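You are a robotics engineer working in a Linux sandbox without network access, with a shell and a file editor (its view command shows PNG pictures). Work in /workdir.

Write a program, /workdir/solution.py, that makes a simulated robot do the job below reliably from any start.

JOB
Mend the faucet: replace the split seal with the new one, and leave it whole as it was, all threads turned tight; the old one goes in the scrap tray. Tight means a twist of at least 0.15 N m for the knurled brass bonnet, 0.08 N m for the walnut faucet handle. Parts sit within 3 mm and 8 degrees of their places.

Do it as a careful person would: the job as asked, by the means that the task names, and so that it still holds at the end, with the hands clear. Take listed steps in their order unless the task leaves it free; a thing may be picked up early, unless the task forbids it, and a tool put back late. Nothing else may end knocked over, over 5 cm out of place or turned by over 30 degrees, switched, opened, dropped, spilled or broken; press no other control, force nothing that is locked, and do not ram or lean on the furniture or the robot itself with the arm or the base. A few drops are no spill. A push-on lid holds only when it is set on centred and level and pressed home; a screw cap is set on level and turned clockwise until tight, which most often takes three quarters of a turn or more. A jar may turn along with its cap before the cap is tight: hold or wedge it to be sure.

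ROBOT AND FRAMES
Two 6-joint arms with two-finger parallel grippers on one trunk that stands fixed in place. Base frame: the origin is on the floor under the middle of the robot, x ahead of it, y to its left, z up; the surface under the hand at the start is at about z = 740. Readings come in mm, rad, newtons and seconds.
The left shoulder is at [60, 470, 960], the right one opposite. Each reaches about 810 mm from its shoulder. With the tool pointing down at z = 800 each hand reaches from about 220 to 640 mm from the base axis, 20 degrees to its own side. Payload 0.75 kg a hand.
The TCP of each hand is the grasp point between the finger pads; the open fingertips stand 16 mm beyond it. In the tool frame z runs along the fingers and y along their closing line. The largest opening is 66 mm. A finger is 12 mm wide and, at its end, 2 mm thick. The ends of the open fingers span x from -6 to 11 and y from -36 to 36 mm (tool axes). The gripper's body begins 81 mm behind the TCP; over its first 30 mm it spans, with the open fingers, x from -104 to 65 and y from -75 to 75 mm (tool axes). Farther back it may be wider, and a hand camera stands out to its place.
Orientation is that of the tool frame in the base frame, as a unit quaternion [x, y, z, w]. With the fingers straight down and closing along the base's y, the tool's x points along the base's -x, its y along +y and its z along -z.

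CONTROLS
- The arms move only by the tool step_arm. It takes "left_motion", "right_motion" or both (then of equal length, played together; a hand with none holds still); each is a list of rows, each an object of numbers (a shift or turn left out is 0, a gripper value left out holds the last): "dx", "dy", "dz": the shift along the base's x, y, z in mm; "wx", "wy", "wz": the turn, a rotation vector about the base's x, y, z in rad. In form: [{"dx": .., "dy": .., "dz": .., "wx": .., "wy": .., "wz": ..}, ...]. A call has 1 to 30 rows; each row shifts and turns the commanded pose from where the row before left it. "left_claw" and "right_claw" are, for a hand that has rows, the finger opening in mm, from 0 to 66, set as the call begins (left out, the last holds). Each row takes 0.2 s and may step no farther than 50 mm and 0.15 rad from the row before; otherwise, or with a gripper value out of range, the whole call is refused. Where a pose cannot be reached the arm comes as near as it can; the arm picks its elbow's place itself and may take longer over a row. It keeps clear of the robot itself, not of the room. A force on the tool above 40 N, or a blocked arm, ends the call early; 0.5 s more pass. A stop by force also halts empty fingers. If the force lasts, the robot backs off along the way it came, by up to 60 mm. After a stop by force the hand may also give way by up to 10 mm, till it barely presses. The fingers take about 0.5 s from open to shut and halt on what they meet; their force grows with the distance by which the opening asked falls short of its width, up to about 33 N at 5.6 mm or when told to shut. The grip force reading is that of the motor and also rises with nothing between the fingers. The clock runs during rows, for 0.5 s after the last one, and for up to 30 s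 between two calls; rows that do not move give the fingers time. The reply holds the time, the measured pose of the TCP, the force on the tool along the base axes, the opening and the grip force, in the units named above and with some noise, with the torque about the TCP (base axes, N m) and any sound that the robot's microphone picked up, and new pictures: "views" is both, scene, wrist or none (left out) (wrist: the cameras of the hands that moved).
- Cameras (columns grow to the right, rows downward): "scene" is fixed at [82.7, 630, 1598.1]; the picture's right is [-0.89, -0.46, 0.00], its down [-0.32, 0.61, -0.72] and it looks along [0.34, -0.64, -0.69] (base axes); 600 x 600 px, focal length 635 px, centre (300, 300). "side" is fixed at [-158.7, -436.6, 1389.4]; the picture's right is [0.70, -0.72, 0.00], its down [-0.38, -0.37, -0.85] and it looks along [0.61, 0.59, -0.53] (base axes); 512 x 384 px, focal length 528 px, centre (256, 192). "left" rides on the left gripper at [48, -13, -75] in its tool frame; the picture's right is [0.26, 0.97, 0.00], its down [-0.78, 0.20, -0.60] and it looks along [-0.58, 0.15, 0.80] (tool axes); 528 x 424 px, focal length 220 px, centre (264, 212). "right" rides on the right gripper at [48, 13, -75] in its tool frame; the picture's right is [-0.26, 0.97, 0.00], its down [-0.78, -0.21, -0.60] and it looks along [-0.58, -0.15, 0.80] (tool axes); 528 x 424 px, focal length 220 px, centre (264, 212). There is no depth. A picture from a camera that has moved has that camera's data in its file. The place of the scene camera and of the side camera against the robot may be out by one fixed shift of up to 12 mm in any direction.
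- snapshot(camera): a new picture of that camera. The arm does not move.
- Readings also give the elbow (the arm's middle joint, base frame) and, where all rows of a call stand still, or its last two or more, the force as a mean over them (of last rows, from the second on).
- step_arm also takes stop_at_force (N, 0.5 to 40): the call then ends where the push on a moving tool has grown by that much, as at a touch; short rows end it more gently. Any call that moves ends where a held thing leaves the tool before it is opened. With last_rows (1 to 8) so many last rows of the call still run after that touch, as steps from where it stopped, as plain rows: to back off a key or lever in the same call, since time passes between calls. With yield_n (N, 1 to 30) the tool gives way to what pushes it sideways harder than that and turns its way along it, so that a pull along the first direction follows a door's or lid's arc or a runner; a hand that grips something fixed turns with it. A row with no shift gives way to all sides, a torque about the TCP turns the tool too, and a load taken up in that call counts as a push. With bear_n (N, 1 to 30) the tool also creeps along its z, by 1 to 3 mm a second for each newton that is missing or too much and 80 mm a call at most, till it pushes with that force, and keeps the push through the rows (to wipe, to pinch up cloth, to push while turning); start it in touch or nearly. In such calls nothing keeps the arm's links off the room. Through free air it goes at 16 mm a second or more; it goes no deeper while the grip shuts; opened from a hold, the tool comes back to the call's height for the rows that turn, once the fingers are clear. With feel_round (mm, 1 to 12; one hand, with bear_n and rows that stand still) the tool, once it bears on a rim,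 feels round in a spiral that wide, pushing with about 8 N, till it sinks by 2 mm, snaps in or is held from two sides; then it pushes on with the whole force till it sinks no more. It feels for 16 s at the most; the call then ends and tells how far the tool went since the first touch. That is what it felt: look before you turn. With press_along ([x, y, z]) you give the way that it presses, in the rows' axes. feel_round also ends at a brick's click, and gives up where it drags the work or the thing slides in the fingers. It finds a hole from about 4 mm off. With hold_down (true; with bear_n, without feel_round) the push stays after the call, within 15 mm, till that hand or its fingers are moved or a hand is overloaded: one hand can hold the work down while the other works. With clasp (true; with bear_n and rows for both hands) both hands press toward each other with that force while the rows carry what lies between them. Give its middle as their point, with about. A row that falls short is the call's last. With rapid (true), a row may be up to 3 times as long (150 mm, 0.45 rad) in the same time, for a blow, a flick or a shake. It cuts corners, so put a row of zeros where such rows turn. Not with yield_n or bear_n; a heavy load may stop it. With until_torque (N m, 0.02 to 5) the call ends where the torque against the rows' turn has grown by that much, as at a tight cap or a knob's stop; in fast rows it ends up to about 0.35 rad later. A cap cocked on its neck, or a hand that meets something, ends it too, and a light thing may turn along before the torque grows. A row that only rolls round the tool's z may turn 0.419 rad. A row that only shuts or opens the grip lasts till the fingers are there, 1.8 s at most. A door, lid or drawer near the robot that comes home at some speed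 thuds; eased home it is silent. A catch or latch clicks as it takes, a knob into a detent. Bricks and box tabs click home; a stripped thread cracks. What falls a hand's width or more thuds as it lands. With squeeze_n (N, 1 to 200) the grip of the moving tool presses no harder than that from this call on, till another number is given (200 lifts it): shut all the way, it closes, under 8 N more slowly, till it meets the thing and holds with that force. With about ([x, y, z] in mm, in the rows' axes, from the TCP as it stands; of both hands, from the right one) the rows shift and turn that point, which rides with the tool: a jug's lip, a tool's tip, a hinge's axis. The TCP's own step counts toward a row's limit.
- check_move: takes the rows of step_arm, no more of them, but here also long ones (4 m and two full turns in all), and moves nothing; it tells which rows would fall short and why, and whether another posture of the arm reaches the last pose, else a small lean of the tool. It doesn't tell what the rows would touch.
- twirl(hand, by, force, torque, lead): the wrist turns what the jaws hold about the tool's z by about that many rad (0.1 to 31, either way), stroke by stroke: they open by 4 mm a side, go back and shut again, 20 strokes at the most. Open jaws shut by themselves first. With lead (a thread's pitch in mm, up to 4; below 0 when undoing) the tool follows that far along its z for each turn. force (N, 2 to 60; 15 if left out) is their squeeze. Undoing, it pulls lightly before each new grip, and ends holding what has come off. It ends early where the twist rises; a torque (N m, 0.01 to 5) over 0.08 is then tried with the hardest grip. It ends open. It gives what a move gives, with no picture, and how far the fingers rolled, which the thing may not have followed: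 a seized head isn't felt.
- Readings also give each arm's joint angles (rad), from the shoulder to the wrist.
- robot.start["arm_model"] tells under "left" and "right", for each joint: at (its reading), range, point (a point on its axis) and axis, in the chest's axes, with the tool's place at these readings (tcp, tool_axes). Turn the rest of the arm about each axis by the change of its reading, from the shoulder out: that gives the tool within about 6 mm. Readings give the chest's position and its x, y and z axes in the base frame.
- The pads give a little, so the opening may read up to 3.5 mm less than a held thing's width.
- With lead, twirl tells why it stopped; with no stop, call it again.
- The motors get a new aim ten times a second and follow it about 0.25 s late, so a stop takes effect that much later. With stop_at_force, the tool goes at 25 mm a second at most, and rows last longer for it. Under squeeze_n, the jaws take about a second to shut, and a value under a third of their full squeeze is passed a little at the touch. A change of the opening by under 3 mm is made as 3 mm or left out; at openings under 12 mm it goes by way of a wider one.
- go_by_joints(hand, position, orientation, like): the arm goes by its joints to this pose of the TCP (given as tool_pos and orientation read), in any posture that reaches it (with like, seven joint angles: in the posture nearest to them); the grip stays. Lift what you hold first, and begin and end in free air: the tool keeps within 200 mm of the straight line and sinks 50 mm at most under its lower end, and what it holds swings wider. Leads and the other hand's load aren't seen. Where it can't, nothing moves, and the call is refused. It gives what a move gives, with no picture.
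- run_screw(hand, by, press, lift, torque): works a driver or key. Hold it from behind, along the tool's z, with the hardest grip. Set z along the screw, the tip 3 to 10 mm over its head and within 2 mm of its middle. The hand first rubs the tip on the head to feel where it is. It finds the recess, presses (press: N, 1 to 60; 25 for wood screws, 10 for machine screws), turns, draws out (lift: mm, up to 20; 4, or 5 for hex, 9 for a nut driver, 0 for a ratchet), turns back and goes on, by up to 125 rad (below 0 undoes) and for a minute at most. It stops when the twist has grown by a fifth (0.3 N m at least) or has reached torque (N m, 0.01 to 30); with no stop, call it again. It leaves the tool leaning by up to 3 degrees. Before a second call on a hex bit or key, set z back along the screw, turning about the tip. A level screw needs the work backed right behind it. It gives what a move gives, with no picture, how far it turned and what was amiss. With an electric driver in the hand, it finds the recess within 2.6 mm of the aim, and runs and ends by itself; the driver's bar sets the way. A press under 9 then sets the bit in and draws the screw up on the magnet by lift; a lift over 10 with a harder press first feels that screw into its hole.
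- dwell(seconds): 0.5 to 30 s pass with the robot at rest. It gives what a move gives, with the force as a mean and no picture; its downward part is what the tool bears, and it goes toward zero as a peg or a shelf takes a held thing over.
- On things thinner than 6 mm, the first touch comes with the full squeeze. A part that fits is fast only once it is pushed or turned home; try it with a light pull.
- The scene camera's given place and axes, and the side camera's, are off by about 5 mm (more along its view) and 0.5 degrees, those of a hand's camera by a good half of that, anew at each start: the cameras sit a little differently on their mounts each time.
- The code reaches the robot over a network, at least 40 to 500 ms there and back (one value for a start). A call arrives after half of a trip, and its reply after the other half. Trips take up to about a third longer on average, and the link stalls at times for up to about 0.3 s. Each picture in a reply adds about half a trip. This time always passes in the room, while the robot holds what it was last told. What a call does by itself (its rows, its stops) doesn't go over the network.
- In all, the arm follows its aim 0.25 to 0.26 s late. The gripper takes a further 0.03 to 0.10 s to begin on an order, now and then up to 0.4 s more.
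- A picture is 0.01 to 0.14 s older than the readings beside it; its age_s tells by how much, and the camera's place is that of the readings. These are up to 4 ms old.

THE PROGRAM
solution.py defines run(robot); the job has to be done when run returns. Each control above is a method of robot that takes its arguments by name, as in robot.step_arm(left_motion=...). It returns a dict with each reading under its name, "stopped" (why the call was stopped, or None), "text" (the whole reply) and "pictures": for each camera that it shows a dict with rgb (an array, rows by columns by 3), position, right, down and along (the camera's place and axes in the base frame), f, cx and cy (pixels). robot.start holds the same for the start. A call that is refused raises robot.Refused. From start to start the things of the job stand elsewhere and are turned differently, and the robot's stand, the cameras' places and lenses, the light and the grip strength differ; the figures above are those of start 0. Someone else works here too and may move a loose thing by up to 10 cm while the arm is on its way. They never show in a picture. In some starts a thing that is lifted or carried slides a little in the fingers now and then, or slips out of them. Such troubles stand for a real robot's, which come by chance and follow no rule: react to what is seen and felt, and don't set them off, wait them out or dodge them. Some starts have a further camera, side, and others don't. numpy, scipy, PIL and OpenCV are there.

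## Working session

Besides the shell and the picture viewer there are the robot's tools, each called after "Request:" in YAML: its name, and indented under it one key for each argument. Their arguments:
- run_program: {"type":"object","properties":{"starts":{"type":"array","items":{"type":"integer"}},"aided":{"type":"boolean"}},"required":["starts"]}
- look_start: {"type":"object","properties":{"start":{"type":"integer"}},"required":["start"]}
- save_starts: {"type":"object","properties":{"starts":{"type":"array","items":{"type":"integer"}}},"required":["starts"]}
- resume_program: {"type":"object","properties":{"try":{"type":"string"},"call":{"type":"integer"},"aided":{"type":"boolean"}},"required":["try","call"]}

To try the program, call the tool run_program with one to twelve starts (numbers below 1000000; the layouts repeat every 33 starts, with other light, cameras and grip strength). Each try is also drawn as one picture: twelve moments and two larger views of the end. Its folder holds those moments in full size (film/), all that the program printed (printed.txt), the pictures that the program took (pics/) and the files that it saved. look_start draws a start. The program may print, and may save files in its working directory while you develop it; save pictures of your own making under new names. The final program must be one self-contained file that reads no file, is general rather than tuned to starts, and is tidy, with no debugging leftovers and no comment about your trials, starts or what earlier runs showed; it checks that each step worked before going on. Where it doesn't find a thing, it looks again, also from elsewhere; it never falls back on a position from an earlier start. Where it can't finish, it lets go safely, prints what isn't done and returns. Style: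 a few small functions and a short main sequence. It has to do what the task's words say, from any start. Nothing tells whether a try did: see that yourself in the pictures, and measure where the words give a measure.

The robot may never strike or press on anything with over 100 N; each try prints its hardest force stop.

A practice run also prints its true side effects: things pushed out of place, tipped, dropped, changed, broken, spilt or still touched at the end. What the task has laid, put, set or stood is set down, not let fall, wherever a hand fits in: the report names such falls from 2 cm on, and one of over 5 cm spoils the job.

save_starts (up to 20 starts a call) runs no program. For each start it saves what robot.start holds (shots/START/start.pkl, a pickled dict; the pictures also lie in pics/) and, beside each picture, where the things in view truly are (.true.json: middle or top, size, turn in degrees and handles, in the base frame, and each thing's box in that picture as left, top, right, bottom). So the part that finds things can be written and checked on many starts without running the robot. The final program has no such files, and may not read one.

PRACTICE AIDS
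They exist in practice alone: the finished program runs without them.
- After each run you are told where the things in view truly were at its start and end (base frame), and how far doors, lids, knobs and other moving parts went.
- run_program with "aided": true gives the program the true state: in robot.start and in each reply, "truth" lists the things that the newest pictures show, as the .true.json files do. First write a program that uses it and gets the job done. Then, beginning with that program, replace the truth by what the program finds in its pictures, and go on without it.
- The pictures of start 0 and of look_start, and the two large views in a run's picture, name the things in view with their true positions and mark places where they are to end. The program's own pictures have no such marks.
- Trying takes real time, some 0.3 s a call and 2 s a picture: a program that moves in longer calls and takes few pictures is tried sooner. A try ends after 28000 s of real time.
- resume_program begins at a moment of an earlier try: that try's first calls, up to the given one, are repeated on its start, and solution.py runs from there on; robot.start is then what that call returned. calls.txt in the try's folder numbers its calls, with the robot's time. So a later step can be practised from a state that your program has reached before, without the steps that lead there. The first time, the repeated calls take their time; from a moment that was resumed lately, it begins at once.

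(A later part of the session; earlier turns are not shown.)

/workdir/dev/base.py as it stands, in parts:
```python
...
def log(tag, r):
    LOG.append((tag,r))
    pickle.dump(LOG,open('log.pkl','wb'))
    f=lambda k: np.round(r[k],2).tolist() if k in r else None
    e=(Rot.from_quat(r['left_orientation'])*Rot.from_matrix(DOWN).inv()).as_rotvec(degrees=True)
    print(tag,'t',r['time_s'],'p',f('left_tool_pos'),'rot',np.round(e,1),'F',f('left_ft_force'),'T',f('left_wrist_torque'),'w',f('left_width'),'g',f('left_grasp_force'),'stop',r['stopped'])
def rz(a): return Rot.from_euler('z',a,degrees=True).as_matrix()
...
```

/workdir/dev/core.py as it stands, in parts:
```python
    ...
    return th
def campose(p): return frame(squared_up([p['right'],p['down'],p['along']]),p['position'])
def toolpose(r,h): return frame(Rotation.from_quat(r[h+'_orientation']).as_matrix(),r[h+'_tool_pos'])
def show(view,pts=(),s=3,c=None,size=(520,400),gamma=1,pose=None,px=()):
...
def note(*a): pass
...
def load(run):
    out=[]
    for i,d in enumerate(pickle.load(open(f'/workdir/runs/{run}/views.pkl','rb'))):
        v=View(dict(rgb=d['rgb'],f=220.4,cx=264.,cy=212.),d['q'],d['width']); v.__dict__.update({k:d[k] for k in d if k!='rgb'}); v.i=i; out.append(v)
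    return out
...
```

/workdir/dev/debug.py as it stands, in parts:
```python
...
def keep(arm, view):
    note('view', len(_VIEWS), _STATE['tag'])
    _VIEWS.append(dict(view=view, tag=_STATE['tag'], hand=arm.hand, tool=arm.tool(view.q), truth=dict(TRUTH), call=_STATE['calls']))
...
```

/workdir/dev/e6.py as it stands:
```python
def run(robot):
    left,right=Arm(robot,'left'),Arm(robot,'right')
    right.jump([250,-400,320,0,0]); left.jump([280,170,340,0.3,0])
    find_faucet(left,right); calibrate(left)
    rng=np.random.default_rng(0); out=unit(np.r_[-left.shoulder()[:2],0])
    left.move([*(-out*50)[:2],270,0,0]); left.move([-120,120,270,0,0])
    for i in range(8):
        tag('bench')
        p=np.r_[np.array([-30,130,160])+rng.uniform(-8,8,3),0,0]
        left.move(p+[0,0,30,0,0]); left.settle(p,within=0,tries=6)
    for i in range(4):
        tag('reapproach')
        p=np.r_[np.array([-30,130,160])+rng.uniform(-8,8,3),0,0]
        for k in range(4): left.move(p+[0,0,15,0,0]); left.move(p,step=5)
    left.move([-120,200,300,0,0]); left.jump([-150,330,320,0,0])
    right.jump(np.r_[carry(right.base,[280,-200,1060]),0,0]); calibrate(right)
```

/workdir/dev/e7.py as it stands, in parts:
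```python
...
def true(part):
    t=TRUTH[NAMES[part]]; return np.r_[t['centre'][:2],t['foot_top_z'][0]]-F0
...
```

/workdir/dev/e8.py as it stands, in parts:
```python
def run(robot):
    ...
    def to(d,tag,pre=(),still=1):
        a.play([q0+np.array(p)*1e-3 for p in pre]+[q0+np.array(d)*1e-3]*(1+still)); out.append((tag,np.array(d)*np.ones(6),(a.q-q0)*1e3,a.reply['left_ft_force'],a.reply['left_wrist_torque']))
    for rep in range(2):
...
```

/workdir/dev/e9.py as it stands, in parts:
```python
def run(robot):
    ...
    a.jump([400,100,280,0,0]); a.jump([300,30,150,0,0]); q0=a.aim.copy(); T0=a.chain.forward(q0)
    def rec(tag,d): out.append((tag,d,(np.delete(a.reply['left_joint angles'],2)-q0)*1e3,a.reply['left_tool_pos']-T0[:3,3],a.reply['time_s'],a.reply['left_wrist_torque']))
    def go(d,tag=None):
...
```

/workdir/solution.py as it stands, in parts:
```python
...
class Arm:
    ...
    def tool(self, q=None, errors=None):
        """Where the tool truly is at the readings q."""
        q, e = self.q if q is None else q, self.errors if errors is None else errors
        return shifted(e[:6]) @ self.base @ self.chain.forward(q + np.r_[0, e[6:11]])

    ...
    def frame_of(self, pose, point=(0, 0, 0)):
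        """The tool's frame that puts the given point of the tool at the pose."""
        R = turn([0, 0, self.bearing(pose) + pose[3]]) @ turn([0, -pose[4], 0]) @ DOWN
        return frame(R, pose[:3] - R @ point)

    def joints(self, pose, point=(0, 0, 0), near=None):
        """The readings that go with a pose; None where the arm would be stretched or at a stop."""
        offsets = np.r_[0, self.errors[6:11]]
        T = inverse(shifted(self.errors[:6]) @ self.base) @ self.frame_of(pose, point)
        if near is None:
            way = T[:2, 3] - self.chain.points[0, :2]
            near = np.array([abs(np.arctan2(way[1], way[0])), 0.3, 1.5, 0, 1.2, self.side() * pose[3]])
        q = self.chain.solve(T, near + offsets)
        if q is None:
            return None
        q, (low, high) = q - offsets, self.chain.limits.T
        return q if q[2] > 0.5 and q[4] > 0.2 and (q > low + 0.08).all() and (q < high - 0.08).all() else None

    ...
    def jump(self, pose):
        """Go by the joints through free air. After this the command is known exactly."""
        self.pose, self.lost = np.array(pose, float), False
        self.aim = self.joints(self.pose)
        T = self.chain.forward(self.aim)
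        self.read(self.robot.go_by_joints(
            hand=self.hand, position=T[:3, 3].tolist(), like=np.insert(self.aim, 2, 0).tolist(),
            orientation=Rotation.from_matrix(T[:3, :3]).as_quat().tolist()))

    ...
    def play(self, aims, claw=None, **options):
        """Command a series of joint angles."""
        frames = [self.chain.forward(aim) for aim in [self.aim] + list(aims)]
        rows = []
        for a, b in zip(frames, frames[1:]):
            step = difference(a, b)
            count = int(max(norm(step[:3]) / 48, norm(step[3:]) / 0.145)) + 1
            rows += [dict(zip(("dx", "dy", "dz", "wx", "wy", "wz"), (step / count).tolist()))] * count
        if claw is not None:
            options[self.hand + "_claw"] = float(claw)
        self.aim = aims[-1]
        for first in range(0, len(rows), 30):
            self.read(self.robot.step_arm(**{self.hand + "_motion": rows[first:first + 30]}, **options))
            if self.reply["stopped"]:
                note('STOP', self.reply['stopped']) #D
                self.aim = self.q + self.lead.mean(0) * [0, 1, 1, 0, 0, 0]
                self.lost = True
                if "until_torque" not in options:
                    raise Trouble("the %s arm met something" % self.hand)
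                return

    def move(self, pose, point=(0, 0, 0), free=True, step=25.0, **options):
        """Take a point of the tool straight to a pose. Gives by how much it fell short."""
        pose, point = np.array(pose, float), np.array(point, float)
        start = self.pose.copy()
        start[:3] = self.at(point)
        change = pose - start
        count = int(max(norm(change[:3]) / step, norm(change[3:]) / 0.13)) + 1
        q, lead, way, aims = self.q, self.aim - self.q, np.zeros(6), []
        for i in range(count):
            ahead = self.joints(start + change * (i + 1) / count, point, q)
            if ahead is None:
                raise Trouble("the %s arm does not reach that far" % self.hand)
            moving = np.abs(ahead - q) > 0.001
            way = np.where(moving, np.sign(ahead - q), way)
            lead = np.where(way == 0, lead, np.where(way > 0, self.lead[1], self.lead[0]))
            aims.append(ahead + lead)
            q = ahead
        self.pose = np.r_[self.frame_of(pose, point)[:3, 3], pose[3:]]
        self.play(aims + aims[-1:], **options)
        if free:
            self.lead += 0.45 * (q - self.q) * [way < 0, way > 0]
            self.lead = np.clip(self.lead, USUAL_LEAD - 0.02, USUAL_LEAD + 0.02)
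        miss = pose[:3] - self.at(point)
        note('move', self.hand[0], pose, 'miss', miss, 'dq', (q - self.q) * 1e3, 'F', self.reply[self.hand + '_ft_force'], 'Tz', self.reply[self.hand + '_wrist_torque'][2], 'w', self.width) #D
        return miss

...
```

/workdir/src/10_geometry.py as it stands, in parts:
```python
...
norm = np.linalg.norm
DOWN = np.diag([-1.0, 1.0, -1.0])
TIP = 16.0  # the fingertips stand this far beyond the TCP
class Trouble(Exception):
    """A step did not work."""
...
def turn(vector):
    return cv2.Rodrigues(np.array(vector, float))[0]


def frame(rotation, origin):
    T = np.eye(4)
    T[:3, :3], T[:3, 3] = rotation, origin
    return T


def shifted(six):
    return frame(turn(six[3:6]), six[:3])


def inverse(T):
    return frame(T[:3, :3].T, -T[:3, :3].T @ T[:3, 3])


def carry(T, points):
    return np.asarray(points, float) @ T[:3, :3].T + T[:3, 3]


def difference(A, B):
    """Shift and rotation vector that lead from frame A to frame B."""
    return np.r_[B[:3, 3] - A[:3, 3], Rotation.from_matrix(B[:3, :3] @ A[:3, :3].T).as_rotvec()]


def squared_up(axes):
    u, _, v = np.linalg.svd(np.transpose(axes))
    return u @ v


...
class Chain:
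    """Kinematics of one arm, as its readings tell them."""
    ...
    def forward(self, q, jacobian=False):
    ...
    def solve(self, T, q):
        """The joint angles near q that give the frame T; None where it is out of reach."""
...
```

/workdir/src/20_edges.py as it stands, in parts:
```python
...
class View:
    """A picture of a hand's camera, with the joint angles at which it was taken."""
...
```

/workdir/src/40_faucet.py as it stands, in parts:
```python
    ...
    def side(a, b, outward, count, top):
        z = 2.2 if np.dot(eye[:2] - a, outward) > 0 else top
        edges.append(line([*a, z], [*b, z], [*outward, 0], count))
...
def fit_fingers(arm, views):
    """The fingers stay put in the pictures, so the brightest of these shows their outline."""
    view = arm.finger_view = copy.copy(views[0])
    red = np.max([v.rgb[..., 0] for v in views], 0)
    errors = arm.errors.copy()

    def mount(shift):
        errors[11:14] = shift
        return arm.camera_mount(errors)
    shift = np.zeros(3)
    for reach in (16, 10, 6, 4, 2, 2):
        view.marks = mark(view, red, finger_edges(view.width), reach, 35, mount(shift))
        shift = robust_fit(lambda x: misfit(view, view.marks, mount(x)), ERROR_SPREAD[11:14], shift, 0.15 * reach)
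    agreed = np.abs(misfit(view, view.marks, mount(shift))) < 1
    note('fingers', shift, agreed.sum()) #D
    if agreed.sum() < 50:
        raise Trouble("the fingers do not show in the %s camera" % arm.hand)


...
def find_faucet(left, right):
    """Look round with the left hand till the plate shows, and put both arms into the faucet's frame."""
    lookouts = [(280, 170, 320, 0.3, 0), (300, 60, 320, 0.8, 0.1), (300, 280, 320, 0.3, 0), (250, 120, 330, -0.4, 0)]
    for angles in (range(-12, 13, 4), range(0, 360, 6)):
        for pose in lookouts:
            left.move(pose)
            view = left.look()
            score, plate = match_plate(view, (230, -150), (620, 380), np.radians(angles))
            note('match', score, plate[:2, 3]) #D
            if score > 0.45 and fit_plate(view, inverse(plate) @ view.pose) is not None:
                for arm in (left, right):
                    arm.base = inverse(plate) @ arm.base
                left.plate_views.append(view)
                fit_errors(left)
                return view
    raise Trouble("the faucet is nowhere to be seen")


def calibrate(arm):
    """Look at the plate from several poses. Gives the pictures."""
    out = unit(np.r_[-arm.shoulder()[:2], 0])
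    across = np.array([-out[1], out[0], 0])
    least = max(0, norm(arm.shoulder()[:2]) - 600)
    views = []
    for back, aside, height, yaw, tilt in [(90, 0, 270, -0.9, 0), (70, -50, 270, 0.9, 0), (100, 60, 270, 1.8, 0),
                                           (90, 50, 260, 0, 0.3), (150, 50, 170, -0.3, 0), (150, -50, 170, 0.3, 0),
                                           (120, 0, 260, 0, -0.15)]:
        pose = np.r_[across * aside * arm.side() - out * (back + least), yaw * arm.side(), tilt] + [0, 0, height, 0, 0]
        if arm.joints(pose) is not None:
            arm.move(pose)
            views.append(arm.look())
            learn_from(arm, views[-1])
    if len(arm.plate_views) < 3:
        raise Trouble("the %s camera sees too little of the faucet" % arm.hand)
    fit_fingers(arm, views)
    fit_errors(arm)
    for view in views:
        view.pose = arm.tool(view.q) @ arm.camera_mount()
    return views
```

```bash
cd /workdir && mkdir -p old && cp -r src old/src_a && cat > src/30_arm.py <<'EOF'


# ---------------------------------------------------------------- an arm

# Errors of the readings: base shift and turn, offsets of joints 2 to 6, camera shift and turn, edge bias.
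ERROR_SPREAD = np.r_[40, 40, 20, 0.006, 0.006, 0.05, 0.012, 0.012, 0.06, 0.04, 0.07, 4, 4, 5, [0.005] * 3, 0.15]
# How far the command has to lead each joint to move it backward or forward, against weight and friction.
USUAL_LEAD = np.array([[-1, -31, -14, -2.5, -4, -4], [1, -4, -3, 2.5, 5, 4]]) * 1e-3
FINGERTIPS = np.array([3.5, 0, TIP])
UP = np.array([0, 0, 1.0, 0, 0])


class Arm:
    """One arm with its camera. It takes a point of its tool to true poses, allowing for reading errors
    and joint friction. That point is the foot of the part that it holds or is about to take."""

    def __init__(self, robot, hand):
        self.robot, self.hand, self.side = robot, hand, 1 if hand == "left" else -1
        self.chain = Chain(robot.start, hand)
        self.base = frame(np.eye(3), [0, 0, -740.0])
        self.errors, self.lead = np.zeros(len(ERROR_SPREAD)), USUAL_LEAD.copy()
        self.read(robot.start)
        self.mount = inverse(self.chain.forward(self.q)) @ self.stated(robot.start["pictures"][hand])
        self.aim, self.goal, self.way, self.unsure = self.q, self.q, np.ones(6, int), True
        self.point, self.held, self.upright = FINGERTIPS, None, 0.0
        self.plate_views, self.finger_view = [], None

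    @staticmethod
    def stated(picture):
        return frame(squared_up([picture["right"], picture["down"], picture["along"]]), picture["position"])

    def read(self, reply):
        turned = Rotation.from_quat(reply[self.hand + "_orientation"]).as_matrix()
        guess = np.delete(reply[self.hand + "_joint angles"], 2)
        q = self.chain.solve(frame(turned, reply[self.hand + "_tool_pos"]), guess)
        self.q, self.stopped = guess if q is None else q, reply.get("stopped")
        self.width, self.twist = reply[self.hand + "_width"], -turned[:, 2] @ reply[self.hand + "_wrist_torque"]
        self.reply = reply #D

    def tool(self, q, errors=None):
        """Where the tool truly is at the readings q."""
        e = self.errors if errors is None else errors
        return shifted(e[:6]) @ self.base @ self.chain.forward(q + np.r_[0, e[6:11]])

    def camera_mount(self, errors=None):
        e = self.errors if errors is None else errors
        return frame(self.mount[:3, :3] @ turn(e[14:17]), self.mount[:3, 3] + e[11:14])

    def shoulder(self):
        return carry(shifted(self.errors[:6]) @ self.base, self.chain.points[1])

    def bearing(self, place):
        way = place[:2] - self.shoulder()[:2]
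        return np.arctan2(way[1], way[0])

    def pose(self, q=None):
        T = self.tool(self.q if q is None else q)
        place = carry(T, self.point)
        R = turn([0, 0, -self.bearing(place)]) @ T[:3, :3]
        return np.r_[place, np.arctan2(-R[0, 1], R[1, 1]), np.arctan2(-R[2, 0], -R[2, 2])]

    def frame_of(self, pose, point):
        """The tool's frame that puts the given point of the tool at the pose."""
        R = turn([0, 0, self.bearing(pose) + pose[3]]) @ turn([0, -pose[4], 0]) @ DOWN
        return frame(R, pose[:3] - R @ point)

    def joints(self, pose, point, near=None):
        """The readings that go with a pose; None where the arm would be stretched or at a stop."""
        offsets = np.r_[0, self.errors[6:11]]
        T = inverse(shifted(self.errors[:6]) @ self.base) @ self.frame_of(np.array(pose, float), point)
        if near is None:
            way = T[:2, 3] - self.chain.points[0, :2]
            near = np.array([-self.side * np.arctan2(way[1], way[0]), 0.3, 1.5, 0, 1.2, self.side * pose[3]])
        q = self.chain.solve(T, near + offsets)
        if q is None:
            return None
        q, (low, high) = q - offsets, self.chain.limits.T
        return q if q[2] > 0.5 and q[4] > 0.2 and (q > low + 0.08).all() and (q < high - 0.08).all() else None

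    def reaches(self, pose, point=None):
        return self.joints(pose, self.point if point is None else point) is not None

    def jump(self, pose):
        """Go by the joints through free air. After this the command is known exactly."""
        goal = self.joints(pose, self.point)
        aim = goal + self.lead.mean(0)
        T = self.chain.forward(aim)
        self.read(self.robot.go_by_joints(
            hand=self.hand, position=T[:3, 3].tolist(), like=np.insert(aim, 2, 0).tolist(),
            orientation=Rotation.from_matrix(T[:3, :3]).as_quat().tolist()))
        self.goal, self.aim, self.unsure = goal, aim, bool(self.stopped)

    def play(self, aims, **options):
        """Command a series of joint angles."""
        frames = [self.chain.forward(aim) for aim in [self.aim] + aims]
        rows = []
        for a, b in zip(frames, frames[1:]):
            step = difference(a, b)
            count = int(max(norm(step[:3]) / 48, norm(step[3:]) / 0.145)) + 1
            rows += [dict(zip(("dx", "dy", "dz", "wx", "wy", "wz"), (step / count).tolist()))] * count
        self.aim = aims[-1]
        for first in range(0, len(rows), 30):
            self.read(self.robot.step_arm(**{self.hand + "_motion": rows[first:first + 30]}, **options))
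            if self.stopped:
                note('STOP', self.stopped, self.pose(), self.width, '|', self.reply['text'][:260].replace('\n', ' ')) #D
                self.goal, self.aim, self.unsure = self.q, self.q + self.lead[1] * [0, 1, 1, 0, 0, 0], True
                if "until_torque" not in options:
                    raise Trouble("the %s arm was stopped (%s)" % (self.hand, self.stopped))
                return

    def move(self, *poses, learn=0.3, step=25.0, **options):
        """Go straight from pose to pose. Gives by how much the last one was missed, and learns from that."""
        start, goal, turned, way, aims = self.pose(self.goal), self.goal, self.goal, self.way, []
        for pose in np.array(poses, float):
            count = int(max(norm((pose - start)[:3]) / step, norm((pose - start)[3:]) / 0.13)) + 1
            for between in np.linspace(start, pose, count + 1)[1:]:
                goal = self.joints(between, self.point, goal)
                if goal is None:
                    raise Trouble("the %s arm does not reach that far" % self.hand)
                moving = np.abs(goal - turned) > 0.001
                way, turned = np.where(moving, goal > turned, way), np.where(moving, goal, turned)
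                aims.append(goal + np.choose(way, self.lead))
            start = pose
        self.goal, self.way = goal, way
        self.play(aims + aims[-1:], **options)
        miss = pose[:3] - self.pose()[:3]
        J = self.chain.forward(goal, True)[1]
        wanted = np.r_[(learn * miss) @ self.base[:3, :3], np.zeros(9)]
        self.lead[way, range(6)] += np.linalg.lstsq(np.r_[J[:3], 80 * J[3:], 40 * np.eye(6)], wanted, rcond=None)[0]
        self.lead = np.clip(self.lead, USUAL_LEAD - 0.016, USUAL_LEAD + 0.016)
        note('move', self.hand[0], pose, 'miss', miss, 'way', ''.join(map(str, way)), 'dq', (goal - self.q) * 1e3, 'Fz', self.reply[self.hand + '_ft_force'][2], 'tw', self.twist, 'w', self.width) #D
        return miss

    def approach(self, pose, within=0.6):
        """Come down to a pose, always from the same side, till it is met."""
        aside = np.r_[turn([0, 0, self.bearing(pose)]) @ [2.5, 3, 12], 0, 0]
        for _ in range(5):
            miss = self.move(pose + aside, pose + 4 * UP, pose, learn=0.8, step=8)
            if norm(miss * [1, 1, 0.5]) < within:
                break
        note('approach', _ + 1, miss, 'lead', self.lead[0] * 1e3, self.lead[1] * 1e3) #D

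    def claw(self, opening, force=200):
        self.play([self.aim] * (2 if opening else 6), squeeze_n=force, **{self.hand + "_claw": float(opening)})
        note('claw', opening, force, 'w', self.width, self.reply[self.hand + '_grasp_force']) #D

    def look(self):
        picture = self.robot.snapshot(camera=self.hand)["pictures"][self.hand]
        q = self.chain.solve(self.stated(picture) @ inverse(self.mount), self.q)
        view = View(picture, self.q if q is None else q, self.width)
        view.pose = self.tool(view.q) @ self.camera_mount()
        keep(self, view) #D
        return view
EOF
python3 - <<'EOF'
import re
p='/workdir/src/40_faucet.py'; s=open(p).read()
s=s.replace("arm.side()","arm.side").replace("if arm.joints(pose) is not None:","if arm.reaches(pose):")
s=s.replace("(280, 170, 320, 0.3, 0), (300, 60, 320, 0.8, 0.1), (300, 280, 320, 0.3, 0), (250, 120, 330, -0.4, 0)","(280, 170, 304, 0.3, 0), (300, 60, 304, 0.8, 0.1), (300, 280, 304, 0.3, 0), (250, 120, 314, -0.4, 0)")
s=s.replace("[(90, 0, 270, -0.9, 0), (70, -50, 270, 0.9, 0), (100, 60, 270, 1.8, 0),","[(90, 0, 254, -0.9, 0), (70, -50, 254, 0.9, 0), (100, 60, 254, 1.8, 0),").replace("(90, 50, 260, 0, 0.3), (150, 50, 170, -0.3, 0), (150, -50, 170, 0.3, 0),","(90, 50, 244, 0, 0.3), (150, 50, 154, -0.3, 0), (150, -50, 154, 0.3, 0),").replace("(120, 0, 260, 0, -0.15)","(120, 0, 244, 0, -0.15)")
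open(p,'w').write(s)
EOF
python3 - <<'EOF'
import pickle,numpy as np
s=pickle.load(open('/workdir/shots/0/start.pkl','rb'))
print(s.keys())
for h in ('left','right'):
    m=s['arm_model'][h]; print(h,np.round(m['range'],2).tolist(),np.round(m['axis'],2).tolist(),np.round(m['point'],0).tolist())
import json,glob
print(open(glob.glob('/workdir/shots/0/pics/*scene.true.json')[0]).read()[:1500])
EOF
```

```text
dict_keys(['stopped', 'text', 'time_s', 'left_tool_pos', 'left_orientation', 'left_ft_force', 'left_wrist_torque', 'left_width', 'left_grasp_force', 'left_joint angles', 'left_elbow', 'right_tool_pos', 'right_orientation', 'right_ft_force', 'right_wrist_torque', 'right_width', 'right_grasp_force', 'right_joint angles', 'right_elbow', 'chest position', 'chest axes', 'pictures', 'arm_model'])
left [[-3.05, 3.05], [-1.82, 1.22], [0.0, 0.0], [0.03, 3.11], [-3.05, 3.05], [-1.83, 2.2], [-3.05, 3.05]] [[0.0, 0.0, -1.0], [0.86, 0.5, 0.0], [0.0, 0.0, 0.0], [0.86, 0.5, 0.0], [-0.5, 0.85, -0.17], [0.86, 0.5, -0.0], [0.01, -0.01, 1.0]] [[60.0, 470.0, -48.0], [60.0, 470.0, 0.0], [60.0, 470.0, 0.0], [111.0, 382.0, 289.0], [211.0, 212.0, 322.0], [260.0, 127.0, 339.0], [260.0, 129.0, 235.0]]
right [[-3.05, 3.05], [-1.82, 1.22], [0.0, 0.0], [0.03, 3.11], [-3.05, 3.05], [-1.83, 2.2], [-3.05, 3.05]] [[0.0, 0.0, 1.0], [-0.87, 0.5, 0.0], [0.0, 0.0, 0.0], [-0.87, 0.5, 0.0], [0.49, 0.85, 0.21], [-0.87, 0.5, 0.0], [-0.01, -0.01, -1.0]] [[60.0, -470.0, -48.0], [60.0, -470.0, 0.0], [60.0, -470.0, 0.0], [125.0, -357.0, 277.0], [222.0, -187.0, 318.0], [270.0, -102.0, 339.0], [269.0, -104.0, 234.0]]
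{"time_s": 0.0, "things": [{"name": "new seal", "centre": [318.0, -73.0, 744.0], "size": [20.0, 20.0, 9.0], "yaw": 6.0, "tilt": 0, "foot_top_z": [740.0, 749.0], "box": [361, 362, 372, 373]}, {"name": "knurled brass bonnet", "centre": [470.0, 110.0, 845.0], "size": [32.0, 32.0, 31.0], "yaw": -90.0, "tilt": 0, "foot_top_z": [830.0, 861.0], "box": [222, 361, 244, 384]}, {"name": "walnut faucet handle", "centre": [470.0, 110.0, 908.0], "size": [31.0, 31.0, 84.0], "yaw": -90.0, "tilt": 0, "foot_top_z": [866.0, 950.0], "box": [217, 317, 240, 367]}, {"name": "scrap", "top": [451.0, -19.0, 744.0], "size": [114.0, 84.0], "yaw": 6.0}, {"name": "peg board", "centre": [311.0, 241.0, 751.0], "size": [250.0, 70.0, 22.0], "yaw": -100.0, "tilt": 0, "foot_top_z": [740.0, 762.0], "box": [205, 444, 353, 600]}, {"name": "scrap tray", "centre": [451.0, -19.0, 753.0], "size": [120.0, 90.0, 26.0], "yaw": 6.0, "tilt": 0, "foot_top_z": [740.0, 766.0], "box": [245, 328, 325, 389]}]}
```

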